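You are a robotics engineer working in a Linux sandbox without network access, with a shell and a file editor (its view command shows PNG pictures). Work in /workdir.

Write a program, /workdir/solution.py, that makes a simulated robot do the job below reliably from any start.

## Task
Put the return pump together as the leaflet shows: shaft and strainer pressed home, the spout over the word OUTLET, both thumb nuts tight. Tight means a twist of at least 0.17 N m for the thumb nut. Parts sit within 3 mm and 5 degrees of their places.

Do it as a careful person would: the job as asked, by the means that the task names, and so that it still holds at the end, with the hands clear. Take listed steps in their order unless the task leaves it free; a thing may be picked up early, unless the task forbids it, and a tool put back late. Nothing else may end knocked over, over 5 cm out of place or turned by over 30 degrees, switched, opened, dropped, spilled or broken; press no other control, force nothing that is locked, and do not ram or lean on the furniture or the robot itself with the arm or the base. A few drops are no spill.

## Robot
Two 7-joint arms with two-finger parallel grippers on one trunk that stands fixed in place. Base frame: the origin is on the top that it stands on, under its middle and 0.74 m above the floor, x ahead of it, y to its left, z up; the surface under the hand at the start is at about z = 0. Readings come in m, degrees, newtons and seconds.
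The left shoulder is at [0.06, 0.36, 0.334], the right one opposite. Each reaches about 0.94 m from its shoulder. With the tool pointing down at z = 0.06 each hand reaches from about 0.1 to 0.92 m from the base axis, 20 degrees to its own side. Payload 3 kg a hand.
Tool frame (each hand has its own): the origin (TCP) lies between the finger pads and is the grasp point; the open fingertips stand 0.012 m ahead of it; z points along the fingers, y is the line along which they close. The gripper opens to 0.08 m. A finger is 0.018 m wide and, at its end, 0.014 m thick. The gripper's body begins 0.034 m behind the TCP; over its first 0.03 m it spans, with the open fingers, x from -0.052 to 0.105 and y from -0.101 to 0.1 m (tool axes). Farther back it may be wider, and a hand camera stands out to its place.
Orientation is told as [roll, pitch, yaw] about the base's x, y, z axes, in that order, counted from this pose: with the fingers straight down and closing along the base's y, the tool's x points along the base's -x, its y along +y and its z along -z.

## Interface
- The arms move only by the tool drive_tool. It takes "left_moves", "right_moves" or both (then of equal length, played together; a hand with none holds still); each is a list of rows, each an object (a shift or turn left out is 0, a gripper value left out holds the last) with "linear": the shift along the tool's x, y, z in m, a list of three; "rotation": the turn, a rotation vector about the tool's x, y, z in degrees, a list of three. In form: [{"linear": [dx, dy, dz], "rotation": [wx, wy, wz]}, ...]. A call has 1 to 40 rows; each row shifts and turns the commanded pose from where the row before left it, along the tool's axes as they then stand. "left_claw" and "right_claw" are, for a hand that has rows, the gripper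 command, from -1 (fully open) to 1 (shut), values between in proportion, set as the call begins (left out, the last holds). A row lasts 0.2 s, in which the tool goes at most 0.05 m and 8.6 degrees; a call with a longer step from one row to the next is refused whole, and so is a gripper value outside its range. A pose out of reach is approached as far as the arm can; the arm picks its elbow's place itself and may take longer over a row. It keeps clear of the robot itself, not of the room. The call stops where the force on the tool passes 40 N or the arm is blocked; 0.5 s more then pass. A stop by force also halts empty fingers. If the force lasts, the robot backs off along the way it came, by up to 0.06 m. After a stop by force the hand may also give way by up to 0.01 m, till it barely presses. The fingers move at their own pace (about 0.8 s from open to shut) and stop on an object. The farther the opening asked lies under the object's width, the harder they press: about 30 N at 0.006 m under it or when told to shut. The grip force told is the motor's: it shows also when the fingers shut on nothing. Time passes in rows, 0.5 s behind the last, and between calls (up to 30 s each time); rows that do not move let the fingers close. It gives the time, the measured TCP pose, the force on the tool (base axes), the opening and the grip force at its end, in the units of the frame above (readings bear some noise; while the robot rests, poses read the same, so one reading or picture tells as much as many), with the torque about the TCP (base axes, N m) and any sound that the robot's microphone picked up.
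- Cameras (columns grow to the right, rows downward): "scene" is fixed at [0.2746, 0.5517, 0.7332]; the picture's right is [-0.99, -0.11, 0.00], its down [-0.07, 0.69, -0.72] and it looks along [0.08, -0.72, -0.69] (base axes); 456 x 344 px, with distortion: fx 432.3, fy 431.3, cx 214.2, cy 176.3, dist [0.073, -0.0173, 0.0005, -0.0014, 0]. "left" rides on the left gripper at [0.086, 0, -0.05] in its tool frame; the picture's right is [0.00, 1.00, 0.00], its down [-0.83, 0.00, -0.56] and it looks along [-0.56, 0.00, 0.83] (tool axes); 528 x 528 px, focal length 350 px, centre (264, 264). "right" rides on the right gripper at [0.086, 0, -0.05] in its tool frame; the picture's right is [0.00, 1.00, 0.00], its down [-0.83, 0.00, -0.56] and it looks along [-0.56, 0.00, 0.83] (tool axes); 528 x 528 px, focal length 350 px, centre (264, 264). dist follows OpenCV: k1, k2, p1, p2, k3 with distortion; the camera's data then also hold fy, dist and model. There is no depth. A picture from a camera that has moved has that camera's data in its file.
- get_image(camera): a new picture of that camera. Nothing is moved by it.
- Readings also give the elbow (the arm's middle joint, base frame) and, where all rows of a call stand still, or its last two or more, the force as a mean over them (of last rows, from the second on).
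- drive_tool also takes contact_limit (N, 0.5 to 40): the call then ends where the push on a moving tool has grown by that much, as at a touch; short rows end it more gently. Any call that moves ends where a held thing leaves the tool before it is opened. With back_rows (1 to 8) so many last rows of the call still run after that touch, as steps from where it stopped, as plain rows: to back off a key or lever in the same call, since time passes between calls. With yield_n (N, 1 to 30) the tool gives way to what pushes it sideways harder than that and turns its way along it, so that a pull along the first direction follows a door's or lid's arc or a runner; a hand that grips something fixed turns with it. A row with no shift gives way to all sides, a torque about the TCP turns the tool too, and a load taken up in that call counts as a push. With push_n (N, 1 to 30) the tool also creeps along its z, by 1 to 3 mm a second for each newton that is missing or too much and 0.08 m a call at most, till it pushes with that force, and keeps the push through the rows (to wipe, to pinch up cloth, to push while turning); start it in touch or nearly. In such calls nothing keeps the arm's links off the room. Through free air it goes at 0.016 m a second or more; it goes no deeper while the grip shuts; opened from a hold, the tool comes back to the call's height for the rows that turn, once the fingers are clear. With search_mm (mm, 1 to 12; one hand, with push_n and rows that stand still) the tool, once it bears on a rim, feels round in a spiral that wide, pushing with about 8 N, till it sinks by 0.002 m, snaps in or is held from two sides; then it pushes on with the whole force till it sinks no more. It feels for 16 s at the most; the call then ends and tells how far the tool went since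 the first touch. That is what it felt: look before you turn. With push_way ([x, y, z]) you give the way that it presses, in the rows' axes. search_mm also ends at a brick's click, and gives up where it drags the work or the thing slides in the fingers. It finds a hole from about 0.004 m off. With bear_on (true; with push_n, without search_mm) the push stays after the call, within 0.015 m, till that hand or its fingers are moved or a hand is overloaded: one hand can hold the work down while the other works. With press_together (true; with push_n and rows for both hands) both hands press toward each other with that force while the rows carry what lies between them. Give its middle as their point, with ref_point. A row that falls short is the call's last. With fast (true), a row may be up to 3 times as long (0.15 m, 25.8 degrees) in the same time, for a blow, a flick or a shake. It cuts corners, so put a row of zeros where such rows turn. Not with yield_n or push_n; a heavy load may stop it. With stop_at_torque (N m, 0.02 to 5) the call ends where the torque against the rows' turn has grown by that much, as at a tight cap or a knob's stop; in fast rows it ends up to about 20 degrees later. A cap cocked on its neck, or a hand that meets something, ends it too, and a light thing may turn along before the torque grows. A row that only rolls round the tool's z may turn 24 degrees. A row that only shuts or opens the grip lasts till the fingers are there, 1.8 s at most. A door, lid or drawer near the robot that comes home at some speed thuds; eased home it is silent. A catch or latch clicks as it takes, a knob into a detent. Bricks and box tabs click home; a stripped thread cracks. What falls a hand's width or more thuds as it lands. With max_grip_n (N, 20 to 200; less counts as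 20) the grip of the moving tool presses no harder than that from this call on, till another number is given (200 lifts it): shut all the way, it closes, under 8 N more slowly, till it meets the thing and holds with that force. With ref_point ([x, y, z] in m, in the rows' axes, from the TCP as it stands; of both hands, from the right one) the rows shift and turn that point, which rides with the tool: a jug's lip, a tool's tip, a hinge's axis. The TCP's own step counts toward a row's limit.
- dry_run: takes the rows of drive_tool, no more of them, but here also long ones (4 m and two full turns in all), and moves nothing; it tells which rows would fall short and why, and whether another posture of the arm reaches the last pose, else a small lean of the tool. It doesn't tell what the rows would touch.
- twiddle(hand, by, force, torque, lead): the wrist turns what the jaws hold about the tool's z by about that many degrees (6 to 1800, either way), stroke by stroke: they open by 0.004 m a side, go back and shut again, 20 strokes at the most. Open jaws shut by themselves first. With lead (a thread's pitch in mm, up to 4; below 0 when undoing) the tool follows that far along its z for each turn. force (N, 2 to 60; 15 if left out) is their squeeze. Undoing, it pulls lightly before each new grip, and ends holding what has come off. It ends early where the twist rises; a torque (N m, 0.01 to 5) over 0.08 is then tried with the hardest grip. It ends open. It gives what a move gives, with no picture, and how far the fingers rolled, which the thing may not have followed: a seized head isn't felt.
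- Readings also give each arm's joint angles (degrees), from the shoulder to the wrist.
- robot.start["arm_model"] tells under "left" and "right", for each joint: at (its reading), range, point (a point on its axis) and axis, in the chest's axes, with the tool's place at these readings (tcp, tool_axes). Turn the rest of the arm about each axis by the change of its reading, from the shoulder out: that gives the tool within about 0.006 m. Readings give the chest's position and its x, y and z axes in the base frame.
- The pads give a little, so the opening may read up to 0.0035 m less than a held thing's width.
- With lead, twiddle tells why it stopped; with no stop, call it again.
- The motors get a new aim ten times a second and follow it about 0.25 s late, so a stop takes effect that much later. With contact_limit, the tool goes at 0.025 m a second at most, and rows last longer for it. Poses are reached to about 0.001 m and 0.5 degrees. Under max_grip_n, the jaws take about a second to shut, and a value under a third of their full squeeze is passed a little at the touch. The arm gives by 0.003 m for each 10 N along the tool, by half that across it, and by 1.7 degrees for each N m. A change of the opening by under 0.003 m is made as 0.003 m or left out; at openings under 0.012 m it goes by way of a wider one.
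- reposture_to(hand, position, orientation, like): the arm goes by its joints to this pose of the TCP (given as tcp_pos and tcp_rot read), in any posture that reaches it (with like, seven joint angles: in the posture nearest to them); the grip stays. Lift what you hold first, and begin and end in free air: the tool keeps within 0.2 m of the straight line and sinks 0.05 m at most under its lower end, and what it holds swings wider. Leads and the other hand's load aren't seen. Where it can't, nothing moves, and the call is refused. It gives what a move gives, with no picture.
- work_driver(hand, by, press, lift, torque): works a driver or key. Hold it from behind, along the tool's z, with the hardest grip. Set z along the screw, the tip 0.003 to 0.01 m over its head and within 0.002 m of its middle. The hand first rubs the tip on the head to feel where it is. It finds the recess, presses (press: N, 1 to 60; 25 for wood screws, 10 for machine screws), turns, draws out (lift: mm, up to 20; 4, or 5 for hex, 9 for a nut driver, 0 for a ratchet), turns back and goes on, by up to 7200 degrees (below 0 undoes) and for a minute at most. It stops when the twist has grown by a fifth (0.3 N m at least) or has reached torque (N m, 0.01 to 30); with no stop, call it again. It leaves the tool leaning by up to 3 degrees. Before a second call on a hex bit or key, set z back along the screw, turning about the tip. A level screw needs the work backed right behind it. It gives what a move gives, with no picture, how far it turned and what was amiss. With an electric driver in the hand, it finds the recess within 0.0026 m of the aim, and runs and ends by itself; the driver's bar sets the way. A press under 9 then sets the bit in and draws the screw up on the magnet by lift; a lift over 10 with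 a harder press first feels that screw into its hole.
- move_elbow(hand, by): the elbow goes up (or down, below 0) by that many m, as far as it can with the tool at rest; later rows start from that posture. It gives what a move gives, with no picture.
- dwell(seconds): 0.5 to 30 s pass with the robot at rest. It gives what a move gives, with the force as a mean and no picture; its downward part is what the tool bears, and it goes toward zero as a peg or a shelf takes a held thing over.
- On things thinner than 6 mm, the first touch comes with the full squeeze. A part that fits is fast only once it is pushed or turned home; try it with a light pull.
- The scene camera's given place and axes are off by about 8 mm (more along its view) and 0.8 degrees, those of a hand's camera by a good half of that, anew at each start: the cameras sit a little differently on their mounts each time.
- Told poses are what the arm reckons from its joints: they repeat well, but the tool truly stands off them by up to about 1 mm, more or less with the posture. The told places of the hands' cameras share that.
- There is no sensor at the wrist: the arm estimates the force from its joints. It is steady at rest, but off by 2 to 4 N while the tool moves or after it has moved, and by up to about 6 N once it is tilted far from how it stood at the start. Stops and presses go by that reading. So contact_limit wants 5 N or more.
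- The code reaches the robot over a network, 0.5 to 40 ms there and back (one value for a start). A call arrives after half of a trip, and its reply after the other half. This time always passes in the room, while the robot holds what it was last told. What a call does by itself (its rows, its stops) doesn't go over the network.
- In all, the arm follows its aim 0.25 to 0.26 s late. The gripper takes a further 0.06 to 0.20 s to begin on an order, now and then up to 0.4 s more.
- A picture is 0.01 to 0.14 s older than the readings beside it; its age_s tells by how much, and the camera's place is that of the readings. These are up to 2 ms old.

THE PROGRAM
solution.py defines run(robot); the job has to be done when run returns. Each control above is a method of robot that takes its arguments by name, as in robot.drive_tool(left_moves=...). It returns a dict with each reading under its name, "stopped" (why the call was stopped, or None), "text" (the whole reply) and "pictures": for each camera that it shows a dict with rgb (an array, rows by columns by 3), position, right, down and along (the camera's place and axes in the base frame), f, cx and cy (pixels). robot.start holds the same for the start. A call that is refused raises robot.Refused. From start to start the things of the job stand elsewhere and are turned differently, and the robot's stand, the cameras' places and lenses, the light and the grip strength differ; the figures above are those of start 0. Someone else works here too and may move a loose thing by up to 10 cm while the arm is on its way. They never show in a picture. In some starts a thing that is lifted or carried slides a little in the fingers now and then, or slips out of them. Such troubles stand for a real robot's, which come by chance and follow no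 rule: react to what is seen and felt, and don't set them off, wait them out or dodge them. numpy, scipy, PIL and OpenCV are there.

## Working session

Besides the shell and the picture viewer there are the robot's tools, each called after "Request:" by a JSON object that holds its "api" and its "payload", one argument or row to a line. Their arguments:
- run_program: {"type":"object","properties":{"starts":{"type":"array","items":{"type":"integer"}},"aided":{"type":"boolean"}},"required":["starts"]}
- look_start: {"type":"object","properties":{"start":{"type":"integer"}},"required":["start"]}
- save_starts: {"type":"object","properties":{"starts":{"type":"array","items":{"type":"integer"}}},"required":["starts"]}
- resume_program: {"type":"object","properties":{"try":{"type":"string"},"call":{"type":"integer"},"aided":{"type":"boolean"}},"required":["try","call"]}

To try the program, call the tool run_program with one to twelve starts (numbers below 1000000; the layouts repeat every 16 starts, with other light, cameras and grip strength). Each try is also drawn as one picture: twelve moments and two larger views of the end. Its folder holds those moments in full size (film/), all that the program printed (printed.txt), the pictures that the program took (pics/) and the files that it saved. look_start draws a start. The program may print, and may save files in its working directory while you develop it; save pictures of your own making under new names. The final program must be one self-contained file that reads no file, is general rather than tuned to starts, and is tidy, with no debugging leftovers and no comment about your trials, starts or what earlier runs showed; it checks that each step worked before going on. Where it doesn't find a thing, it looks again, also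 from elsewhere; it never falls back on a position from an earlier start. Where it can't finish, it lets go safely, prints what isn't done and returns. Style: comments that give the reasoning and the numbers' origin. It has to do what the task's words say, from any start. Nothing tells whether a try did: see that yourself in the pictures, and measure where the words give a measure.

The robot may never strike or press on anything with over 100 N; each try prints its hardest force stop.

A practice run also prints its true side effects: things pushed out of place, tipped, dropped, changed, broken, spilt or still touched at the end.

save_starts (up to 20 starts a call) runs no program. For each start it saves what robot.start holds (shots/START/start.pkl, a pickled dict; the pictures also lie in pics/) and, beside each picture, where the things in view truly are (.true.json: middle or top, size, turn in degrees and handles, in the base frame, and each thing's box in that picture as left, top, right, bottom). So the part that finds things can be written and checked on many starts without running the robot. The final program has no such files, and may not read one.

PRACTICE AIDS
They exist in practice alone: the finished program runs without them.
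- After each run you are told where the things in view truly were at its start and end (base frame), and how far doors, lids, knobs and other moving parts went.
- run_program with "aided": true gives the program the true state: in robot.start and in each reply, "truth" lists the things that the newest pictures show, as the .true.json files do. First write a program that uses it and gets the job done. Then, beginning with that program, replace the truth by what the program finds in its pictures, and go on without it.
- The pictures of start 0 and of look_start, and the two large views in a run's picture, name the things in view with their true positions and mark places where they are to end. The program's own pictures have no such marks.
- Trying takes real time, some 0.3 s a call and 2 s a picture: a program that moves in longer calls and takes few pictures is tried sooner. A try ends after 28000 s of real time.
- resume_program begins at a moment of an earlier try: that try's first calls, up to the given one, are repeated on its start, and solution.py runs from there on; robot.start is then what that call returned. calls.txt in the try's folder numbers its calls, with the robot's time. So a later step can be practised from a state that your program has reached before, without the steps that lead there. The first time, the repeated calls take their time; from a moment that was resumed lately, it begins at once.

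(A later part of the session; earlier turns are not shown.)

```bash
cd /workdir && cat src/d_shapes.py src/e_view.py
```

```text
# ------------------------------------------------------------------ shapes, for finding things by their outlines
# A tone weighs log red, green and blue so that a material stands out from what is around it.
# Only differences across an edge are used, so the light and a camera's colour cast drop out.
WHITE, BLACK, BLUE, ORANGE, WOOD, PAPER = range(6)
TONES = np.array([[1.2, 1.2, 1.2], [-0.7, -0.7, -0.7], [-1.6, 0, 1.6], [2.2, -2.2, 0], [3.5, 0, -3.5],
                  [4.5, 1, -3.5]], np.float32)
NO_TONE = -1
SHADED = -2  # an upright white face, which may look just like the bench


def circle(radius, z, spacing):
    """Points and tangents of a circle about the z axis."""
    count = max(16, int(2 * np.pi * radius / spacing))
    axes = turn(EZ, np.arange(count) * 360 / count)
    return axes[:, :, 0] * radius + EZ * z, axes[:, :, 1]


def segment(a, b, spacing):
    """Points and tangents of a straight edge, short of its corners."""
    count = max(2, int(length(b - a) / spacing))
    return np.linspace(a, b, count + 2)[1:-1], np.tile(unit(b - a), (count, 1))


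def slab(eye, rays, low, high):
    """Where rays enter and leave the space between two parallel planes."""
    rays = np.where(np.abs(rays) < 1e-12, 1e-12, rays)
    a, b = (low - eye) / rays, (high - eye) / rays
    return np.minimum(a, b), np.maximum(a, b)


class Cylinder:
    """A cylinder about the z axis of its frame; sizes in mm."""

    def __init__(self, tone, diameter, bottom, top, at=(0, 0, 0), axes=np.eye(3)):
        self.tone, self.frame = tone, pose(np.array(at) * MM, axes)
        self.radius, self.bottom, self.top = diameter * MM / 2, bottom * MM, top * MM
        self.corners = np.vstack([circle(self.radius, z, 1)[0] for z in (self.bottom, self.top)])

    def edges(self, eye, spacing):
        lines = [circle(self.radius, z, spacing) for z in (self.bottom, self.top)]
        if length(eye[:2]) > self.radius:
            for side in (1, -1):
                grazed = heading(eye) + side * np.degrees(np.arccos(self.radius / length(eye[:2])))
                foot = turn(EZ, grazed) @ EX * self.radius
                lines.append(segment(foot + EZ * self.bottom, foot + EZ * self.top, spacing))
        return lines

    def hit(self, eye, rays):
        a, b = (rays[:, :2] ** 2).sum(1) + 1e-18, rays[:, :2] @ eye[:2]
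        square = b * b - a * (eye[:2] @ eye[:2] - self.radius ** 2)
        root = np.sqrt(np.maximum(square, 0))
        enter, leave = slab(eye[2], rays[:, 2], self.bottom, self.top)
        enter, leave = np.maximum(enter, (-b - root) / a), np.minimum(leave, (-b + root) / a)
        return np.where((square > 0) & (enter < leave), enter, np.inf)


class Block:
    """A box; sizes in mm."""

    def __init__(self, tone, size, bottom, top, at=(0, 0, 0), axes=np.eye(3)):
        self.tone, self.frame = tone, pose(np.array(at) * MM, axes)
        self.low = np.array([-size[0] / 2, -size[1] / 2, bottom]) * MM
        self.high = np.array([size[0] / 2, size[1] / 2, top]) * MM
        self.corners = np.array(list(itertools.product(*zip(self.low, self.high))))

    def edges(self, eye, spacing):
        return [segment(a, b, spacing) for a, b in itertools.combinations(self.corners, 2) if (a != b).sum() == 1]

    def hit(self, eye, rays):
        enter, leave = slab(eye, rays, self.low, self.high)
        return np.where(enter.max(1) < leave.min(1), enter.max(1), np.inf)


class Torus:
    """A ring of round section about the z axis; sizes in mm."""

    def __init__(self, tone, diameter, thickness, z=0):
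        self.tone, self.frame = tone, pose((0, 0, z * MM))
        self.radius, self.tube = diameter * MM / 2, thickness * MM / 2
        self.corners = np.vstack([circle(self.radius + self.tube, z, 1)[0] for z in (-self.tube, self.tube)])

    def edges(self, eye, spacing):
        core, tangents = circle(self.radius, 0, spacing)
        sideways = unit(np.cross(tangents, core - eye)) * self.tube
        return [(core + sideways, tangents), (core - sideways, tangents)]

    def hit(self, eye, rays):
        core = circle(self.radius, 0, self.tube / 2)[0] - eye
        along = rays @ core.T
        return np.where((core ** 2).sum(1) - along ** 2 < self.tube ** 2, along, np.inf).min(1)


class Shape:
    """Solids, and marks: the rims of holes and steps, which show within one material."""

    def __init__(self, *solids, marks=(), screens=(), ends=()):
        self.solids, self.marks, self.screens = list(solids), list(marks), list(screens)
        self.on_its_side = Shape(*solids, *ends) if ends else self
        self.by_tone = True
        self.corners = np.vstack([apply(solid.frame, solid.corners) for solid in solids])
        self.middle = (self.corners.min(0) + self.corners.max(0)) / 2

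    def among(self, screen, where, by_tone=True):
        """The same shape, partly hidden by another one that has this pose in its frame.

        Seen from the side, against anything at all, its tones tell nothing and only its edges count.
        """
        shape = Shape(*self.solids, marks=self.marks, screens=joined((screen, where)).solids)
        shape.by_tone = by_tone
        return shape

    def by_edges(self):
        """The same shape, to be known by its edges alone."""
        shape = Shape(*self.solids, marks=self.marks, ends=self.on_its_side.solids[len(self.solids):])
        shape.by_tone = shape.on_its_side.by_tone = False
        return shape

    def first_hit(self, eye, points):
        """Distance and tone of what the eye sees towards each point."""
        rays, solids = unit(points - eye), self.solids + self.screens
        hits = np.array([solid.hit(apply(inverse(solid.frame), eye), rays @ solid.frame[:3, :3]) for solid in solids])
        tones = np.array([solid.tone for solid in solids])[hits.argmin(0)]
        return hits.min(0), np.where(np.isfinite(hits.min(0)), tones, NO_TONE)

    def outline(self, eye, spacing):
        """Visible edge points, the direction out of the material at each, and that material's tone."""
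        points, tangents, tones = [], [], []
        for solid in self.solids:
            for line, along in solid.edges(apply(inverse(solid.frame), eye), spacing):
                points.append(apply(solid.frame, line))
                tangents.append(along @ solid.frame[:3, :3].T)
                tones.append(np.full(len(line), solid.tone))
        for diameter, centre in self.marks:
            line, along = circle(diameter * MM / 2, 0, spacing)
            points.append(line + np.array(centre) * MM)
            tangents.append(along)
            tones.append(np.full(len(line), NO_TONE))
        points, tones = np.vstack(points), np.concatenate(tones)
        outward = unit(np.cross(np.vstack(tangents), points - eye))
        # Look just past each edge on both sides: it shows where its own material ends there.
        distance = length(points - eye)
        far_a, tone_a = self.first_hit(eye, points + 0.15 * MM * outward)
        far_b, tone_b = self.first_hit(eye, points - 0.15 * MM * outward)
        in_front = np.maximum(far_a, far_b) > distance - 1.0 * MM
        shows = (tones == NO_TONE) | ((tone_a != tone_b) & ((tone_a == tones) | (tone_b == tones)))
        outward = np.where((tone_a == tones)[:, None], -outward, outward)
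        keep = in_front & shows
        return points[keep], outward[keep], np.where(self.by_tone & (tones >= 0), tones, NO_TONE)[keep]


def joined(*placed):
    """One shape out of (shape, pose) pairs; marks need the poses to be upright."""
    solids, marks = [], []
    for shape, where in placed:
        for solid in shape.solids:
            solids.append(copy.copy(solid))
            solids[-1].frame = where @ solid.frame
        marks += [(diameter, apply(where, np.array(centre) * MM) / MM) for diameter, centre in shape.marks]
    return Shape(*solids, marks=marks)


# ------------------------------------------------------------------ pictures
# Where a hand's camera is meant to sit; its axes are the picture's right, down and the line of sight.
CAMERA_ON_TOOL = pose((0.086, 0, -0.05), turn(EY, -34.3) @ turn(EZ, 90))


def viewpoint(target, distance, azimuth, elevation):
    """The tool pose whose camera looks at a target, towards that azimuth and that far below level."""
    along, right = turn(EZ, azimuth) @ turn(EY, elevation) @ EX, turn(EZ, azimuth) @ EY
    eye = pose(np.asarray(target) - distance * along, np.c_[right, np.cross(along, right), along])
    return eye @ inverse(CAMERA_ON_TOOL)


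class Mount:
    """How far a hand's camera truly sits off its told place; all its pictures share this."""

    def __init__(self):
        self.error = np.eye(4)
        self.known = False


class View:
    """A hand camera's picture, with what is known to be in the way."""

    def __init__(self, picture, mount, tool, opening, limbs):
        left, _, right = np.linalg.svd(np.c_[picture["right"], picture["down"], picture["along"]])
        self.told, self.mount, self.tool = pose(picture["position"], left @ right), mount, tool
        self.focal, self.centre = picture["f"], np.array([picture["cx"], picture["cy"]]) - 0.5
        self.rgb = cv2.GaussianBlur(np.asarray(picture["rgb"], np.float32), (0, 0), 0.6)
        self.log = np.log(self.rgb + 6)  # the offset keeps the grain of dark areas from counting
        self.size = self.rgb.shape[0]
        self.fingers = [apply(tool, points) for points in np.split(finger_skin(opening), 2)]
        self.limbs, self.slopes = limbs, None

    def coarse(self, factor):
        """The same picture with larger pixels, in which a rough guess of a big thing already matches."""
        small = copy.copy(self)
        small.size = self.size // factor
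        whole = self.rgb[:small.size * factor, :small.size * factor]
        small.rgb = cv2.resize(whole, (small.size, small.size), interpolation=cv2.INTER_AREA)
        small.log, small.slopes = np.log(small.rgb + 6), None
        small.focal, small.centre = self.focal / factor, (self.centre + 0.5) / factor - 0.5
        return small

    @property
    def eye(self):
        return self.told @ self.mount.error

    def project(self, points):
        local = apply(inverse(self.eye), points)
        return local[..., :2] / np.maximum(local[..., 2:], 0.01) * self.focal + self.centre

    def pixel_size(self, point):
        return max(apply(inverse(self.eye), point)[2], 0.01) / self.focal

    def onto_level(self, pixels, z):
        """Where the rays through some pixels meet a level plane."""
        flat = (np.asarray(pixels, float) - self.centre) / self.focal
        rays = np.concatenate([flat, np.ones_like(flat[..., :1])], -1) @ self.eye[:3, :3].T
        return self.eye[:3, 3] + rays * (z - self.eye[2, 3]) / np.minimum(rays[..., 2:], -0.05)

    def sample(self, image, pixels):
        """Values of an image between its pixels."""
        flat = np.asarray(pixels, np.float32).reshape(-1, 1, 2)
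        values = [cv2.remap(image, flat[k:k + 30000], None, cv2.INTER_LINEAR, borderMode=cv2.BORDER_REPLICATE)
                  for k in range(0, len(flat), 30000)]
        return np.concatenate(values or [[]]).reshape(pixels.shape[:-1] + image.shape[2:])

    def free(self, blockers=(), within=np.inf):
        """1 where no finger hides the picture, nor an arm or other blocker nearer than a distance."""
        mask = np.zeros((self.size, self.size), np.float32)
        mask[2:-2, 2:-2] = 1
        for points in self.fingers + [p for p in self.limbs + list(blockers)
                                      if length(p - self.eye[:3, 3]).min() < within]:
            ahead = points[apply(inverse(self.eye), points)[:, 2] > 0.02]
            if len(ahead) > 2:
                cv2.fillConvexPoly(mask, cv2.convexHull(self.project(ahead).round().astype(np.int32)), 0)
        return cv2.erode(mask, np.ones((3, 3)), iterations=int(self.focal * (0.007 if self.mount.known else 0.014)))

    def outline(self, shape, where, spacing):
        """A shape's edges here: points in space, pixels, outward normals in the picture, and tones."""
        spacing = spacing * self.pixel_size(apply(where, shape.middle))
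        shape = shape.on_its_side if abs(where[2, 2]) < 0.5 else shape
        points, outward, tones = shape.outline(apply(inverse(where), self.eye[:3, 3]), spacing)
        points, outward = apply(where, points), outward @ where[:3, :3].T
        pixels = self.project(points)
        along = self.project(points + MM * np.cross(outward, unit(points - self.eye[:3, 3]))) - pixels
        normals = unit(along[:, ::-1] * (1, -1))
        normals *= np.sign((normals * (self.project(points + MM * outward) - pixels)).sum(1))[:, None]
        return points, pixels, normals, tones

    def contrast(self, pixels, normals, tones, inside=1.3, outside=2.0):
        """From -1 to 1: how plainly each material ends at these pixels."""
        step = self.sample(self.log, pixels - inside * normals) - self.sample(self.log, pixels + outside * normals)
        return np.clip((step * TONES[tones]).sum(-1), -1, 1)

    def edge_directions(self, pixels):
        """Edges of any colours as vectors of length up to 1, at twice their angle, so up and down count the same."""
        if self.slopes is None:
            dx, dy = cv2.Sobel(self.log, -1, 1, 0) / 8, cv2.Sobel(self.log, -1, 0, 1) / 8
            self.slopes = np.dstack([(dx * dx - dy * dy).sum(2), (2 * dx * dy).sum(2)])
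            self.slopes /= (dx * dx + dy * dy).sum(2, keepdims=True) + 0.03 ** 2  # the grain stays under 0.03
        return self.sample(self.slopes, pixels)

    def edge_agreement(self, pixels, normals):
        """From -1 to 1: how plainly an edge runs along at these pixels; clutter averages 0."""
        x, y = normals.T
        return (self.edge_directions(pixels) * np.c_[x * x - y * y, 2 * x * y]).sum(-1)

    def edges_near(self, pixels, normals, tones, reach):
        """The offset along each normal to the likeliest edge, and how much to trust it."""
        offsets = np.arange(-reach - 2, reach + 2.1, 0.5)
        line = pixels[:, None] + offsets[:, None] * normals[:, None]
        along = normals[:, None, ::-1] * (1, -1)
        colour = sum(self.sample(self.rgb, line + k * along) for k in (-1.2, 0, 1.2)) / 3
        slope = length(colour[:, 2:] - colour[:, :-2])
        before, peak, after = slope[:, 2:-4], slope[:, 3:-3], slope[:, 4:-2]
        step = np.log((colour[:, :-8] + 6) / (colour[:, 8:] + 6))
        agrees = np.clip((step * TONES[tones][:, None]).sum(-1), 0, 1)
        # White parts have shaded sides that may be darker than the background; marks go either way.
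        agrees = np.maximum(agrees, np.where(tones == WHITE, 0.25, 0)[:, None])
        agrees[tones == NO_TONE] = 0.7
        trust = ((peak >= before) & (peak > after)) * agrees * peak ** 2 / (peak ** 2 + 9 ** 2)
        offsets = offsets[4:-4]
        rows, best = np.arange(len(pixels)), (trust * np.exp(-0.7 * (offsets / reach) ** 2)).argmax(1)
        before, peak, after = before[rows, best], peak[rows, best], after[rows, best]
        fraction = np.clip((after - before) / np.maximum(2 * (2 * peak - before - after), 1e-6), -0.5, 0.5)
        return offsets[best] + 0.5 * fraction, trust[rows, best]


def fit(shape, where, views, spread, blockers=(), reaches=(6, 4, 3, 2, 2), axes=np.eye(3), mount=None, masks=None):
    """Move a shape until its outline lies on the edges in some pictures.

    spread: how far it may be off, as three shifts (m) and three turns (degrees) along the given axes.
    mount: a camera mount whose error is found along with it.
    Returns the pose and the share of its visible outline that has an edge under it.
    """
    # The mounts are told to be off by about 5 mm and half a degree.
    spread = np.r_[spread, np.array([0.005] * 3 + [0.5] * 3) * (mount is not None)]
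    spread = np.maximum(spread, 1e-7) * np.tile([1, 1, 1] + [np.pi / 180] * 3, 2)
    middle = apply(where, shape.middle)
    masks = masks or [view.free(blockers, length(middle - view.eye[:3, 3])) for view in views]
    moved, support = np.zeros(12), 0.0
    for reach in reaches:
        slopes, offsets, trusts = [], [], []
        middle = apply(where, shape.middle)
        for view, mask in zip(views, masks):
            points, pixels, normals, tones = view.outline(shape, where, 3.0)
            seen = view.sample(mask, pixels) > 0.99
            if seen.sum() < 12:
                continue
            points, pixels, normals, tones = points[seen], pixels[seen], normals[seen], tones[seen]
            offset, trust = view.edges_near(pixels, normals, tones, reach)
            # How far each edge moves in the picture as the shape, or the camera, shifts and turns.
            local = apply(inverse(view.eye), points)
            pull = np.c_[normals, -(normals * local[:, :2]).sum(1) / local[:, 2]] * view.focal / local[:, 2:]
            world = pull @ view.eye[:3, :3].T
            camera = -np.c_[pull, np.cross(local, pull)] * (view.mount is mount)
            slopes.append(np.c_[world @ axes, np.cross(points - middle, world) @ axes, camera])
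            offsets.append(offset)
            trusts.append(trust)
        if not slopes:
            return where, 0.0
        slopes, offsets, trusts = np.vstack(slopes) * spread, np.concatenate(offsets), np.concatenate(trusts)
        step = np.zeros(12)
        for tolerance in np.geomspace(reach, max(0.6, reach / 4), 6):
            # Neighbouring edge points share their errors, so each counts as good to 2 px only.
            weights = trusts / (1 + ((offsets - slopes @ step) / tolerance) ** 2) ** 2 / 2 ** 2
            step = np.linalg.solve((slopes.T * weights) @ slopes + np.eye(12), slopes.T @ (weights * offsets) - moved)
        support = np.mean((trusts > 0.12) & (np.abs(offsets - slopes @ step) < 1.2))
        moved += step
        step = step * spread
        about = pose(middle + axes @ step[:3], from_rotvec(np.degrees(axes @ step[3:6])))
        where = about @ pose(-middle) @ where
        if mount is not None:
            mount.error = mount.error @ pose(step[6:9], from_rotvec(np.degrees(step[9:])))
    return where, support


def match(shape, where, views, masks, shifts):
    """How well a shape's outline is borne out at each of some shifts, and how much of it is in view."""
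    total, count = np.zeros(len(shifts)), np.zeros(len(shifts))
    for view, mask in zip(views, masks):
        if not view.sample(mask, view.project(apply(where, shape.corners[::3]) + shifts[::7, None])).any():
            continue
        points, _, normals, tones = view.outline(shape, where, 4.0)
        used = (tones != NO_TONE) | (not shape.by_tone)
        if used.any():
            pixels, normals = view.project(points[used] + shifts[:, None]), normals[used]
            seen = view.sample(mask, pixels)
            plain = view.contrast(pixels, normals, tones[used]) if shape.by_tone else view.edge_agreement(pixels, normals)
            total += (seen * plain).mean(1)
            count += seen.mean(1)
    return total / np.maximum(count, 0.8), count


def grid(low, high, step):
    """Level points between two corners, as rows by columns by 3."""
    x, y = np.meshgrid(*[np.arange(a, b + step / 2, step) for a, b in zip(low, high)], indexing="ij")
    return np.dstack([x, y, 0 * x])


def best_match(shape, guesses, views, masks, reach, step):
    """The best of some poses, each tried at all level shifts up to a reach."""
    reach = np.broadcast_to(reach, 2)
    shifts = grid(-reach, reach, step).reshape(-1, 3)
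    scores = np.array([match(shape, where, views, masks, shifts)[0] for where in guesses])
    guess, shift = np.unravel_index(scores.argmax(), scores.shape)
    return shifted(guesses[guess], shifts[shift])


def patches(view, pixels, seen, tone, thickness):
    """How much a grid of pixels looks like patches of a tone, so many cells thick."""
    if tone == NO_TONE:
        # Where edges of different directions meet, something lies; straight edges and grain cancel.
        edges = view.edge_directions(pixels) * seen[..., None]
        edges *= length(edges)[..., None]
        return cv2.blur(length(edges), (thickness // 2,) * 2) - length(cv2.blur(edges, (thickness // 2,) * 2))
    # Colours count relative to the bench, which fills most of any picture; white and black have no hue.
    colour = view.sample(view.log, pixels)
    colour = cv2.blur(colour - np.median(colour[seen > 0], 0), (max(1, thickness // 4),) * 2)
    shade = colour @ TONES[tone] - 4 * np.ptp(colour, axis=2) * (tone in (WHITE, BLACK)) - (tone == ORANGE)
    # What is much thicker than the patch is background.
    shade = cv2.morphologyEx(np.maximum(shade, 0), cv2.MORPH_TOPHAT, np.ones((2 * thickness + 3,) * 2))
    return np.minimum(shade, 1.5)


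def spots(views, masks, low, high, tone, height, thickness, extent):
    """Places, best first, where all pictures show a patch of this tone and size at this height."""
    cell = 1.5 * MM if tone == NO_TONE else 3 * MM
    points = grid(low, high, cell) + EZ * height
    total, count = np.zeros((2,) + points.shape[:2], np.float32)
    for view, mask in zip(views, masks):
        pixels = view.project(points)
        seen = view.sample(mask, pixels)
        if (seen > 0).sum() >= 100:
            total, count = total + seen * patches(view, pixels, seen, tone, int(thickness / cell)), count + seen
    size = 2 * int(extent / 2 / cell) + 1
    disc = cv2.getStructuringElement(cv2.MORPH_ELLIPSE, (size, size)).astype(np.float32)
    score = cv2.GaussianBlur(cv2.filter2D(total / (count + 1), -1, disc / disc.sum()), (0, 0), size / 8)
    peaks = (score >= cv2.dilate(score, disc.astype(np.uint8))) & (score > max(0.15 * score.max(), 0.01))
    return points[peaks][np.argsort(-score[peaks])][:, :2]
```

```bash
cd /workdir && cat dev/dlib.py; cat dev/x10.py dev/x5.py dev/d.sh dev/build.sh dev/lg.sh dev/ed.py dev/t21.py; ls runs | tail -30; grep -l "push_home" runs/*/log.txt
```

```text
# ---- dev wrappers
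import pickle,time,os,traceback
np.set_printoptions(suppress=True,linewidth=190,precision=4)
def mmv(v): return (np.asarray(v)*1000).round(1)
class Dev:
    n=0; true=(); tag=''
    def log(s,*a):
        with open('log.txt','a') as f: print(s.n,round(s.now['time']),*a,file=f)
    def call(s,control,**a):
        try: r=super().call(control,**a)
        except Trouble as e: s.log('REFUSED',control,str(e)[:150]); raise
        s.n+=1
        if 'truth' in r and control=='get_image': s.true=r['truth']
        if control=='drive_tool':
            h='left' if 'left_moves' in a else 'right'
            if r['stopped'] or 'heard' in r or 'push_n' in a or s.tag: s.log('   ','!' if r['stopped'] or 'heard' in r else '',s.tag,h,mmv(s.tool(h)[:3,3]),'F',s.now.get(h+'_mean force') if h+'_mean force' in r else ('inst',s.now[h+'_force']),'T',s.now[h+'_torque'][2],'gap',s.gap(h),(r['stopped'] or '')[:90],r.get('heard',''),r['text'][-300:].replace('\n','|') if 'push_n' in a else '')
            if 'out of reach' in r['text']: s.log('   ! OOR',s.joints(h),[l[:200] for l in r['text'].split('\n') if 'reach' in l])
        elif control=='dry_run' and 'fall short' in r['text']: s.log('   dry',r['text'][26:200])
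        elif control=='reposture_to' and r['stopped']: s.log('   repost',r['stopped'])
        return r
    def picture(s,hand):
        v=super().picture(hand); s.shots=getattr(s,'shots',[])
        s.shots.append((hand,s.now['pictures'][hand],{k:x for k,x in s.now.items() if k not in('pictures','arm_model','text')},s.n)); return v
    def dump(s): pickle.dump(s.shots,open('shots.pkl','wb')); pickle.dump(getattr(s,'events',[]),open('events.pkl','wb'))
    def event(s,*a): s.events=getattr(s,'events',[])+[(s.n,len(s.shots))+copy.deepcopy(a)]
    def vs(s,part,where):
        c=apply(where,part.shape.middle)
        T=[t for t in s.true if part.name.split()[-1] in t['name']]
        if not T: return f'est {mmv(c)} no truth'
        t=min(T,key=lambda t:length(c-t['centre']))
        return f"est {mmv(c)} tilt {angle_between(where[:3,2],EZ):.1f} | true-est {mmv(t['centre']-c)} tilt {t['tilt']} z {t['foot_top_z']}"
    def choose(s,part,seat):
        p=super().choose(part,seat); s.log('PLAN',part.name,mmv(part.middle),p and (round(p.cost,1),p.hand,'tilt',round(angle_between(p.held[:3,2],-EZ)),'camera up' if (p.target@p.held)[2,0]>0 else 'camera down','w',round(p.width*1000),'sink'*(p.sink>0),'relay' if p.is_relay else '',mmv(p.target[:3,3]))); return p
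    def refit(s,part,where,views):
        w,sc=super().refit(part,where,views); s.log('  refit',part.name,round(sc,2),s.vs(part,w),'shot',len(s.shots)-1); s.event('refit',part.name,where,w); return w,sc
    def spot(s,part,views,lo,hi):
        r=super().spot(part,views,lo,hi); s.log('  spot',part.name,r and s.vs(part,part.where)); return r
    def seen_in_hand(s,part,plan,views):
        w,sc=super().seen_in_hand(part,plan,views); prior=s.tool(plan.hand)@inverse(plan.held); R=s.tool(plan.hand)[:3,:3]
        s.log('  inhand',len(views),round(sc,2),s.vs(part,w),'moved(tool)',mmv((w-prior)[:3,3]@R),(rotvec(w[:3,:3]@prior[:3,:3].T)@R).round(1),'pump',mmv((s.pump-s.body.where)[:3,3]),'shot',len(s.shots)-1)
        s.event('inhand',part.name,prior,w,len(views),s.pump); return w,sc
    def take(s,part,plan):
        try: return super().take(part,plan)
        finally: s.log('  TAKE gap',s.gap(plan.hand))
    def fingers(s,hand,opening,**o):
        r=super().fingers(hand,opening,**o)
        if opening==0 and not s.tag: s.log('  shut',hand,s.gap(hand),mmv(s.tool(hand)[:3,3]))
        return r
    def nuts_true(s): return [(t['centre'][2],t['tilt'],t.get('yaw')) for t in s.true if 'nut' in t['name'] or 'cover' in t['name']]
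    def run_down(s,nut):
        s.tag='run'
        try: return super().run_down(nut)
        except Trouble as e: s.log('TROUBLE',nut.name,e); raise
        finally: s.tag=''; s.log('RUNDOWN',nut.name,s.nuts_true()); s.checkpoint(f'{s.parts.index(nut)}d')
    def tighten(s,nut):
        s.tag='run'
        try: return super().tighten(nut)
        except Trouble as e: s.log('TROUBLE',nut.name,e); raise
        finally:
            s.tag=''
            if s.true: s.picture(s.hand_used)
            s.log('TIGHTEN',nut.name,s.nuts_true()); s.checkpoint(f't{len(s.tight)}')
    def felt_stroke(s,hand):
        t=super().felt_stroke(hand); s.hand_used=hand; s.log('  stroke',hand,'med',np.median(t).round(2),'top',t[-3:].round(2)); return t
    def look_round(s):
        super().look_round(); s.checkpoint('look')
    def fit_part(s,part):
        super().fit_part(part); s.checkpoint(str(s.parts.index(part)))
    def seen_on_pump(s,part,views,guess,spread):
        w,sc=super().seen_on_pump(part,views,guess,spread); s.log('  onpump',part.name,len(views),round(sc,2),mmv((w-guess)[:3,3]),s.vs(part,s.body.where@w),'shot',len(s.shots)-1); s.event('onpump',part.name,guess,w); return w,sc
    def inspect(s,part,where,eye):
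        s.log('  suspect',s.vs(part,where),'shot',len(s.shots)-1); r=super().inspect(part,where,eye); s.log('  INSPECT',part.name,round(r[0],2),s.vs(part,r[1]),'shot',len(s.shots)-1); return r
    def enter(s,part,plan,aside):
        s.tag='enter'
        try: r=super().enter(part,plan,aside)
        finally: s.tag=''
        s.log('  ENTER',s.level(plan)<part.entered+3*MM*(part is s.ring),'aside',mmv(aside[:2]),'F',(s.force(plan.hand)-r).round(1),'level',mmv(s.level(plan)),'off',mmv((s.tool(plan.hand)-s.over_seat(part,plan,s.level(plan)))[:2,3])); return r
    def press(s,part,plan,free):
        s.tag='press'
        try: r=super().press(part,plan,free)
        finally: s.tag=''
        s.log('  PRESS',r,'level',mmv(s.level(plan))); return r
    def next_step(s,part):
        try: return super().next_step(part)
        except Trouble as e: s.log('TROUBLE',part.name,e,[f.name for f in traceback.extract_tb(e.__traceback__)][2:]); raise
    def recover(s,part):
        try: return super().recover(part)
        except Trouble as e: s.log('TROUBLE(rec)',part.name,e,[f.name for f in traceback.extract_tb(e.__traceback__)][2:]); raise
    def checkpoint(s,name):
        s.log('CHECKPOINT',name,'cpu',round(time.process_time()))
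        pickle.dump(dict(things=[(t.where,t.last_seen,getattr(t,'placed',0)) for t in [s.body,s.holder]+s.parts],leaflet=s.leaflet,obs=[(p.normals,p.offsets,p.top) for p in s.obstacles['leaflet']],mounts={h:s.mounts[h].error for h in HANDS}),open(f'cp_{name}.pkl','wb')); s.dump()
    def restore(s,f):
        c=pickle.load(open(f,'rb')); s.shots=[]
        for t,(w,l,p) in zip([s.body,s.holder]+s.parts,c['things']): s.note(t,w); t.last_seen=l; t.placed=p
        s.leaflet=c['leaflet']; s.obstacles['leaflet']=[Convex(pose(),*o) for o in c['obs']]
        for h in HANDS: s.mounts[h].error=c['mounts'][h]; s.mounts[h].known=True
class Resumed:
    def __init__(s,robot): s.r=robot; s.start={**pickle.load(open('/workdir/shots/0/start.pkl','rb')),**robot.start}
    def __getattr__(s,k): return getattr(s.r,k)
class D(Dev,Assembler): pass
exec(open('/workdir/dev/x8.py').read().split('def run')[0].replace("dropped=('shaft',)","dropped=()"))
def run(robot):
    m=Drop(robot)
    def work(): m.look_round(); m.fit_part(m.shaft); m.picture('left'); m.picture('right')
    for work in (work,m.stand_back):
        try: work()
        except Exception as e: m.log(traceback.format_exc()); print('FAILED',repr(e))
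    m.log('END',m.sounds); print(m.shaft.placed,m.sounds); m.dump()
def run(robot):
    m=D(robot)
    for work in (m.assemble,m.stand_back):
        try: work()
        except Exception as e: m.log(traceback.format_exc()); print('FAILED',repr(e))
    m.log('END',m.left_undone(),'cpu',round(time.process_time())); print(m.left_undone() or 'done'); m.dump()
cd /workdir; cat src/[a-y]_*.py > dev/k.py; cat src/*.py dev/dlib.py dev/$1.py > solution.py; python -c "import solution"
cd /workdir; cat src/[a-y]_*.py > dev/k.py; cat src/*.py > solution.py
# compact log: lg.sh RUN [from-regex] [n] [width]
grep -v -E "^[0-9]+ [0-9]+ +(run|press|enter) |^ +(File|[~^]|self\.|m\.|return|raise|for )" runs/$1/log.txt | sed -e 's/np.float64//; s/array//; s/  */ /g; s/first thumb nut/nut1/; s/second thumb nut/nut2/; s/ tilt/ t/g; s/true-est/err/' | awk -v p="${2:-CHECKPOINT look}" '$0~p{f=1} f' | head -${3:-200} | cut -c1-${4:-170}
def sub(f,a,b):
    f='/workdir/src/'+f; s=open(f).read(); assert s.count(a)==1,(f,a,s.count(a)); open(f,'w').write(s.replace(a,b))
def cut(f,a,z,b):
    "replace from a up to (not including) z"
    f='/workdir/src/'+f; s=open(f).read(); assert s.count(a)==1,(f,a,s.count(a)); i=s.index(a); j=s.index(z,i+1) if z else len(s); open(f,'w').write(s[:i]+b+s[j:])
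from util import *
import sys
class R:
    start=ST; Refused=Exception
def load(run,cp):
    m=Fitter(R()); c=pickle.load(open(f'{run}/cp_{cp}.pkl','rb'))
    for t,(w,l,p) in zip([m.body,m.holder]+m.parts,c['things']): m.note(t,w); t.last_seen=l; t.placed=p
    m.leaflet=c['leaflet']; m.obstacles['leaflet']=[Convex(pose(),*o) for o in c['obs']]
    for h in HANDS: m.mounts[h].error=c['mounts'][h]; m.mounts[h].known=True
    return m
def view(m,s):
    m.now.update(s[2]); m.call=lambda *a,**k:{'pictures':{s[0]:s[1]}}
    v=m.picture(s[0]); v.raw=s[1]['rgb']; return v
def vs(s,part,where):
    c=apply(where,part.shape.middle); T=[t for t in s[2]['truth'] if part.name.split()[-1] in t['name']]
    if not T: return 'no truth'
    t=min(T,key=lambda t:length(c-t['centre']))
    return f"err {((t['centre']-c)*1000).round(1)} tilt {angle_between(where[:3,2],EZ):.1f}/{t['tilt']}"
NAMES=[p.name for p in pump_parts()]
if __name__=='__main__':
  ims=[]
  for run in sys.argv[1:]:
    S=pickle.load(open(run+'/shots.pkl','rb')); E=pickle.load(open(run+'/events.pkl','rb'))
    for e in E:
        if e[2]!='inhand': continue
        n,ns,_,name,prior,w,nv,pump=e[:8]; k=NAMES.index(name)
        m=load(run,'look' if k==0 else str(k-1)); part=m.parts[k]; m.pump=pump
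        views=[view(m,s) for s in S[ns-nv:ns]]; hand=S[ns-nv][0]
        if nv>1:
            body=m.seen_body(views[1:],[apply(prior,part.shape.corners)]); views[1].told=pump@inverse(body)@views[1].told
        plan=Plan(0,hand,inverse(prior)@m.tool(hand))
        out=f'{run[-6:]} {ns} {name[:12]} prior {vs(S[ns-1],part,prior)}'
        for c in range(1,nv+1):
            t=time.time(); w,sc=m.seen_in_hand(part,plan,views[:c]); out+=f' | {sc:.2f} {vs(S[ns-1],part,w)}'
        print(out,f'{time.time()-t:.1f}s')
        sh=part.shape.among(m.assembly(),inverse(w)@pump,False)
        ims+=[draw(v,[(sh,w)],300) for v in views]
  mont(ims[:24],6,'../pics/m.png')
043_start14
043_start2
043_start4
043_start8
044_start13
044_start14
044_start15
044_start2
044_start3
044_start6
044_start7
044_start9
045_start0
045_start10
045_start2
045_start5
046_start0
047_start0
048_start1
048_start12
048_start3
048_start4
048_start6
048_start8
049_start0
049_start11
049_start2
049_start5
049_start7
049_start9
```

```bash
cd /workdir && for r in 049_start7 049_start9; do echo == $r; sh dev/lg.sh $r "CHECKPOINT look" 45 170; done; grep -h -c "PRESS False" runs/04[0-8]*/log.txt | tr '\n' ' '
```

```text
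== 049_start7
91 128 CHECKPOINT look cpu 37
91 128 PLAN shaft [394.9 404.5 50.5] ((1.2), 'left', 'tilt', 15, 'camera up', 'w', 6, '', '', ([289.2, 79.1, 29.6]))
99 169 refit shaft 0.96 est [394.9 405. 50.5] t 0.0 | err [ 1.1 -0. 0.5] t 0 z [0.01, 0.092] shot 18
99 169 refit seal ring 0.98 est [372.8 314.9 20.3] t 0.0 | err [0.2 0.1 0.7] t 0 z [0.019, 0.023] shot 18
103 171 refit shaft 0.96 est [395.3 405. 50.5] t 0.0 | err [ 0.7 -0. 0.5] t 0 z [0.01, 0.092] shot 19
105 177 shut left 0.0048 [395.4 405.5 89.8]
110 183 shut left 0.0 [395.6 405. 175.4]
110 183 DROPPED shaft [395.6 405. 175.4]
110 183 TAKE gap 0.0
110 183 TROUBLE shaft test drop ['take', 'take', 'take', 'withdraw', 'glide', 'line', 'drive']
113 186 onpump shaft 1 0.0 [ 0. 0. -0.] est [289.2 79.1 70.6] t 0.0 | err [105.8 328.9 -19.6] t 4 z [0.01, 0.092] shot 20
113 186 refit shaft 0.3 est [396.9 405.2 50.5] t 0.0 | err [-1.9 2.8 0.5] t 4 z [0.01, 0.092] shot 20
113 186 suspect est [389.1 322.3 41. ] t 0.0 | err [ 5.9 85.7 10. ] t 4 z [0.01, 0.092] shot 20
128 214 refit shaft 0.0 est [389.2 322.3 41. ] t 0.0 | err [ 5.8 85.7 10. ] t 4 z [0.01, 0.092] shot 22
128 214 INSPECT shaft 0.0 est [389.2 322.3 41. ] t 0.0 | err [ 5.8 85.7 10. ] t 4 z [0.01, 0.092] shot 22
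128 214 suspect est [406.3 296.1 3. ] t 90.0 | err [-11.3 111.9 48. ] t 4 z [0.01, 0.092] shot 22
144 243 refit shaft 0.56 est [404.5 296.4 2.9] t 93.0 | err [ -9.5 111.6 48.1] t 4 z [0.01, 0.092] shot 24
144 243 INSPECT shaft 0.56 est [404.5 296.4 2.9] t 93.0 | err [ -9.5 111.6 48.1] t 4 z [0.01, 0.092] shot 24
153 262 onpump shaft 1 0.0 [ 0. 0. -0.] est [289.2 79.1 70.6] t 0.0 | err [105.8 328.9 -19.6] t 4 z [0.01, 0.092] shot 25
153 262 refit shaft 0.74 est [394.1 403.6 50.5] t 0.0 | err [0.9 4.4 0.5] t 4 z [0.01, 0.092] shot 25
153 262 suspect est [394.1 403.6 50.5] t 0.0 | err [0.9 4.4 0.5] t 4 z [0.01, 0.092] shot 25
168 288 refit shaft 0.29 est [393.2 404.1 50.5] t 0.0 | err [1.8 3.9 0.5] t 4 z [0.01, 0.092] shot 27
168 288 INSPECT shaft 0.29 est [393.2 404.1 50.5] t 0.0 | err [1.8 3.9 0.5] t 4 z [0.01, 0.092] shot 27
168 288 suspect est [409.9 313.2 41. ] t 0.0 | err [-14.9 94.8 10. ] t 4 z [0.01, 0.092] shot 27
185 318 refit shaft 0.0 est [409.4 313.1 41. ] t 0.0 | err [-14.4 94.9 10. ] t 4 z [0.01, 0.092] shot 29
185 318 INSPECT shaft 0.0 est [409.4 313.1 41. ] t 0.0 | err [-14.4 94.9 10. ] t 4 z [0.01, 0.092] shot 29
185 318 suspect est [399. 298.6 3. ] t 90.0 | err [ -4. 109.4 48. ] t 4 z [0.01, 0.092] shot 29
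201 348 refit shaft 0.59 est [397.4 298.1 2.9] t 90.4 | err [ -2.4 109.9 48.1] t 4 z [0.01, 0.092] shot 31
201 348 INSPECT shaft 0.59 est [397.4 298.1 2.9] t 90.4 | err [ -2.4 109.9 48.1] t 4 z [0.01, 0.092] shot 31
204 351 onpump shaft 1 0.0 [ 0. 0. -0.] est [289.2 79.1 70.6] t 0.0 | err [105.8 328.9 -19.6] t 4 z [0.01, 0.092] shot 32
204 351 refit shaft 0.13 est [395. 404.2 50.5] t 0.0 | err [0. 3.8 0.5] t 4 z [0.01, 0.092] shot 32
204 351 suspect est [401.5 432.4 3. ] t 90.0 | err [ -6.5 -24.4 48. ] t 4 z [0.01, 0.092] shot 32
213 364 refit shaft 0.54 est [403.1 430. 2.5] t 90.2 | err [ -8.1 -22. 48.5] t 4 z [0.01, 0.092] shot 34
213 364 INSPECT shaft 0.63 est [403.4 434.2 8.7] t 89.4 | err [ -8.4 -26.2 42.3] t 4 z [0.01, 0.092] shot 34
217 369 onpump shaft 1 0.0 [ 0. 0. -0.] est [289.2 79.1 70.6] t 0.0 | err [105.8 328.9 -19.6] t 4 z [0.01, 0.092] shot 35
217 369 refit shaft 0.64 est [395.4 404.7 50.5] t 0.0 | err [-0.4 3.3 0.5] t 4 z [0.01, 0.092] shot 35
217 369 suspect est [395.4 404.7 50.5] t 0.0 | err [-0.4 3.3 0.5] t 4 z [0.01, 0.092] shot 35
224 378 refit shaft 0.33 est [393.5 404.1 50.5] t 0.0 | err [1.5 3.9 0.5] t 4 z [0.01, 0.092] shot 37
224 378 INSPECT shaft 0.33 est [393.5 404.1 50.5] t 0.0 | err [1.5 3.9 0.5] t 4 z [0.01, 0.092] shot 37
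224 378 suspect est [495.6 765.6 41. ] t 0.0 | err [-100.6 -357.6 10. ] t 4 z [0.01, 0.092] shot 37
230 383 refit shaft 0.03 est [495.9 765.5 41. ] t 0.0 | err [-100.9 -357.5 10. ] t 4 z [0.01, 0.092] shot 39
230 383 INSPECT shaft 0.03 est [495.9 765.5 41. ] t 0.0 | err [-100.9 -357.5 10. ] t 4 z [0.01, 0.092] shot 39
230 383 suspect est [516.9 773.7 3. ] t 90.0 | err [-121.9 -365.7 48. ] t 4 z [0.01, 0.092] shot 39
236 388 refit shaft 0.02 est [517.1 773.7 3. ] t 90.0 | err [-122.1 -365.7 48. ] t 4 z [0.01, 0.092] shot 41
236 388 INSPECT shaft 0.02 est [517.1 773.7 3. ] t 90.0 | err [-122.1 -365.7 48. ] t 4 z [0.01, 0.092] shot 41
== 049_start9
92 131 CHECKPOINT look cpu 38
92 131 PLAN shaft [143.7 167.3 50.8] ((2.2), 'right', 'tilt', 30, 'camera up', 'w', 6, '', '', ([ 289. , -221.9, 30. ]))
97 167 refit shaft 0.96 est [143.7 165.9 50.8] t 0.0 | err [0.3 2.1 0.2] t 0 z [0.01, 0.092] shot 18
97 167 refit seal ring 0.98 est [165.3 75.5 20.9] t 0.0 | err [0.7 1.5 0.1] t 0 z [0.019, 0.023] shot 18
101 170 refit shaft 0.94 est [143.6 166.2 50.8] t 0.0 | err [0.4 1.8 0.2] t 0 z [0.01, 0.092] shot 19
103 176 shut right 0.005 [143.9 165.8 90.5]
108 181 shut right 0.0 [144. 165.6 176.1]
108 181 DROPPED shaft [144. 165.6 176.1]
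108 181 TAKE gap 0.0
108 181 TROUBLE shaft test drop ['take', 'take', 'take', 'withdraw', 'glide', 'line', 'drive']
111 184 onpump shaft 1 0.0 [ 0. 0. -0.] est [ 289. -221.9 71. ] t 0.0 | err [-147. 389.9 -20. ] t 4 z [0.01, 0.092] shot 20
111 184 refit shaft 0.46 est [144. 166.6 50.8] t 0.0 | err [-2. 1.4 0.2] t 4 z [0.01, 0.092] shot 20
111 184 suspect est [149.3 113.5 41. ] t 0.0 | err [-7.3 54.5 10. ] t 4 z [0.01, 0.092] shot 20
117 192 refit shaft 0.0 est [148.7 112.5 41. ] t 0.0 | err [-6.7 55.5 10. ] t 4 z [0.01, 0.092] shot 22
117 192 INSPECT shaft 0.0 est [148.7 112.5 41. ] t 0.0 | err [-6.7 55.5 10. ] t 4 z [0.01, 0.092] shot 22
117 192 suspect est [194.9 112.5 3. ] t 90.0 | err [-52.9 55.5 48. ] t 4 z [0.01, 0.092] shot 22
123 197 refit shaft 0.48 est [195. 113.1 3. ] t 91.7 | err [-53. 54.9 48. ] t 4 z [0.01, 0.092] shot 24
123 197 INSPECT shaft 0.71 est [192.9 118.1 9.2] t 90.2 | err [-50.9 49.9 41.8] t 4 z [0.01, 0.092] shot 24
123 197 PLAN shaft [192.9 118.1 9.2] None
123 197 TROUBLE shaft no grip on it is in reach ['reach']
126 205 onpump shaft 1 0.0 [ 0. 0. -0.] est [ 289. -221.9 71. ] t 0.0 | err [-147. 389.9 -20. ] t 4 z [0.01, 0.092] shot 25
126 205 refit shaft 0.0 est [143.2 167.5 50.8] t 0.0 | err [-1.2 0.5 0.2] t 4 z [0.01, 0.092] shot 25
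126 205 suspect est [ 304. -135.8 3. ] t 90.0 | err [-162. 303.8 48. ] t 4 z [0.01, 0.092] shot 25
140 230 refit shaft 0.49 est [ 305.3 -133.5 3. ] t 90.6 | err [-163.3 301.5 48. ] t 4 z [0.01, 0.092] shot 27
140 230 INSPECT shaft 0.62 est [ 296.1 -129.7 9.8] t 90.7 | err [-154.1 297.7 41.2] t 4 z [0.01, 0.092] shot 27
140 230 suspect est [153.3 69.6 3. ] t 90.0 | err [-11.3 98.4 48. ] t 4 z [0.01, 0.092] shot 27
153 253 refit shaft 0.47 est [154.6 72.4 3. ] t 90.0 | err [-12.6 95.6 48. ] t 4 z [0.01, 0.092] shot 29
153 253 INSPECT shaft 0.69 est [151.5 69.7 17.4] t 89.6 | err [-9.5 98.3 33.6] t 4 z [0.01, 0.092] shot 29
153 253 suspect est [150.2 55.2 41. ] t 0.0 | err [ -8.2 112.8 10. ] t 4 z [0.01, 0.092] shot 29
160 260 refit shaft 0.2 est [150.6 54.8 41. ] t 0.0 | err [ -8.6 113.2 10. ] t 4 z [0.01, 0.092] shot 31
160 260 INSPECT shaft 0.2 est [150.6 54.8 41. ] t 0.0 | err [ -8.6 113.2 10. ] t 4 z [0.01, 0.092] shot 31
163 262 onpump shaft 1 0.0 [ 0. 0. -0.] est [ 289. -221.9 71. ] t 0.0 | err [-147. 389.9 -20. ] t 4 z [0.01, 0.092] shot 32
163 262 refit shaft 0.22 est [143.1 167.6 50.8] t 0.0 | err [-1.1 0.4 0.2] t 4 z [0.01, 0.092] shot 32
163 262 suspect est [141.2 56.5 41. ] t 0.0 | err [ 0.8 111.5 10. ] t 4 z [0.01, 0.092] shot 32
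169 269 refit shaft 0.0 est [140.7 55.7 41. ] t 0.0 | err [ 1.3 112.3 10. ] t 4 z [0.01, 0.092] shot 34
169 269 INSPECT shaft 0.0 est [140.7 55.7 41. ] t 0.0 | err [ 1.3 112.3 10. ] t 4 z [0.01, 0.092] shot 34
169 269 PLAN shaft [151.5 69.7 17.4] ((7.2), 'right', 'tilt', 111, 'camera up', 'w', 17, '', 'relay', ([320., 131., 3.]))
173 278 refit shaft 0.75 est [151.2 70. 17.4] t 89.6 | err [-9.2 98. 33.6] t 4 z [0.01, 0.092] shot 35
177 280 refit shaft 0.78 est [150.4 74.7 17.4] t 89.6 | err [-8.4 93.3 33.6] t 4 z [0.01, 0.092] shot 36
178 285 ! right [158. 48.9 33.1] F ('inst', [-1.9, 1.8, -0.4]) T 0.09 gap 0.0352 stopped in row 22 (right hand): the force on the tool changed by as much as was asked; th
179 286 TAKE gap 0.0352
179 286 TROUBLE shaft the fingers did not get hold of it ['take', 'take', 'take']
181 288 PLAN shaft [150.4 74.7 17.4] ((9.6), 'right', 'tilt', 68, 'camera up', 'w', 37, '', 'relay', ([290., -71., 3.]))
185 298 refit shaft 0.71 est [150. 74.4 17.4] t 89.6 | err [-5. 92.6 33.6] t 0 z [0.01, 0.092] shot 37
189 300 refit shaft 0.83 est [150.7 70.1 17.5] t 89.6 | err [-5.7 96.9 33.5] t 0 z [0.01, 0.092] shot 38
0 0 0 0 0 0 0 0 0 0 0 0 0 0 0 0 0 0 0 0 0 0 0 0 0 1 0 0 0 0 
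```

```bash
cd /workdir && grep -B3 -A6 "PRESS False" runs/04[0-8]*/log.txt | grep -v -E " (run|enter) " | cut -c1-190 | head -60; cat dev/x8.py
```

```text
runs/048_start12/log.txt-225 367      press right [293.2 -20.4 158.9] F [-0.86, -4.89, 28.85] T 0.04 gap 0.0358   
runs/048_start12/log.txt-226 368      press right [293.2 -21.  157.9] F [-1.11, -4.62, 32.67] T 0.01 gap 0.0358   
runs/048_start12/log.txt-227 370      press right [293.2 -20.8 157.5] F [-1.7, -4.77, 35.55] T 0.03 gap 0.0358   
runs/048_start12/log.txt:227 370   PRESS False level 92.1
runs/048_start12/log.txt-228 373     !  right [293.2 -20.9 157.2] F ('inst', [0.5, -0.5, 1.9]) T 0.02 gap 0.0358  pop 
runs/048_start12/log.txt-229 374     !  right [293.2 -20.9 157.2] F [0.29, -0.24, 2.02] T 0.02 gap 0.0468  snap 
runs/048_start12/log.txt-232 376   onpump impeller 1 0.67 [-1.  -1.7  2.9] est [290.1 -19.5 128.5] tilt 4.1 | true-est [ 0.9 -1.5 -0.5] tilt 4 z [0.093, 0.163] shot 31
runs/048_start12/log.txt-237 390     !  right [290.9 -18.5 173.2] F ('inst', [2.0, -0.7, 3.1]) T 0.08 gap 0.012 stopped in row 7 (right hand): the force on the tool changed by as much as was
runs/048_start12/log.txt-238 391      press right [290.9 -18.5 173.2] F [2.04, -0.67, 2.82] T 0.08 gap 0.012   
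runs/048_start12/log.txt-239 393      press right [291.  -18.4 173. ] F [2.2, -0.99, 13.65] T -0.01 gap 0.012   
class Drop(D):
    dropped=('shaft',); left=None
    def drive(s,hand,rows,opening=None,**o):
        if s.carried and s.carried.hand==hand and s.left is not None and not o and len(rows)>1:
            if s.left<len(rows)-1:
                k=max(1,s.left); s.left=None; s.dropped+=(s.cur,)
                super().drive(hand,rows[:k])
                super().drive(hand,rows[k:k+4],min(OPEN,max(0.0125,s.gap(hand)+0.007)))
                s.fingers(hand,0); s.aim[hand]=None; s.log('DROPPED',s.cur,mmv(s.tool(hand)[:3,3]))
                raise Trouble('test drop')
            s.left-=len(rows)
        return super().drive(hand,rows,opening,**o)
    def take(s,part,plan):
        s.cur=part.name; rng=np.random.default_rng(int(s.now['time']*100))
        s.left=None if s.cur in s.dropped else int(rng.integers(6,20))
        return super().take(part,plan)
    def take_aim(s,*a):
        s.left=None; return super().take_aim(*a)
def run(robot):
    m=Drop(robot)
    for work in (m.assemble,m.stand_back):
        try: work()
        except Exception as e: m.log(traceback.format_exc()); print('FAILED',repr(e))
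    m.log('END',m.left_undone(),'cpu',round(time.process_time())); print(m.left_undone() or 'done'); m.dump()
```

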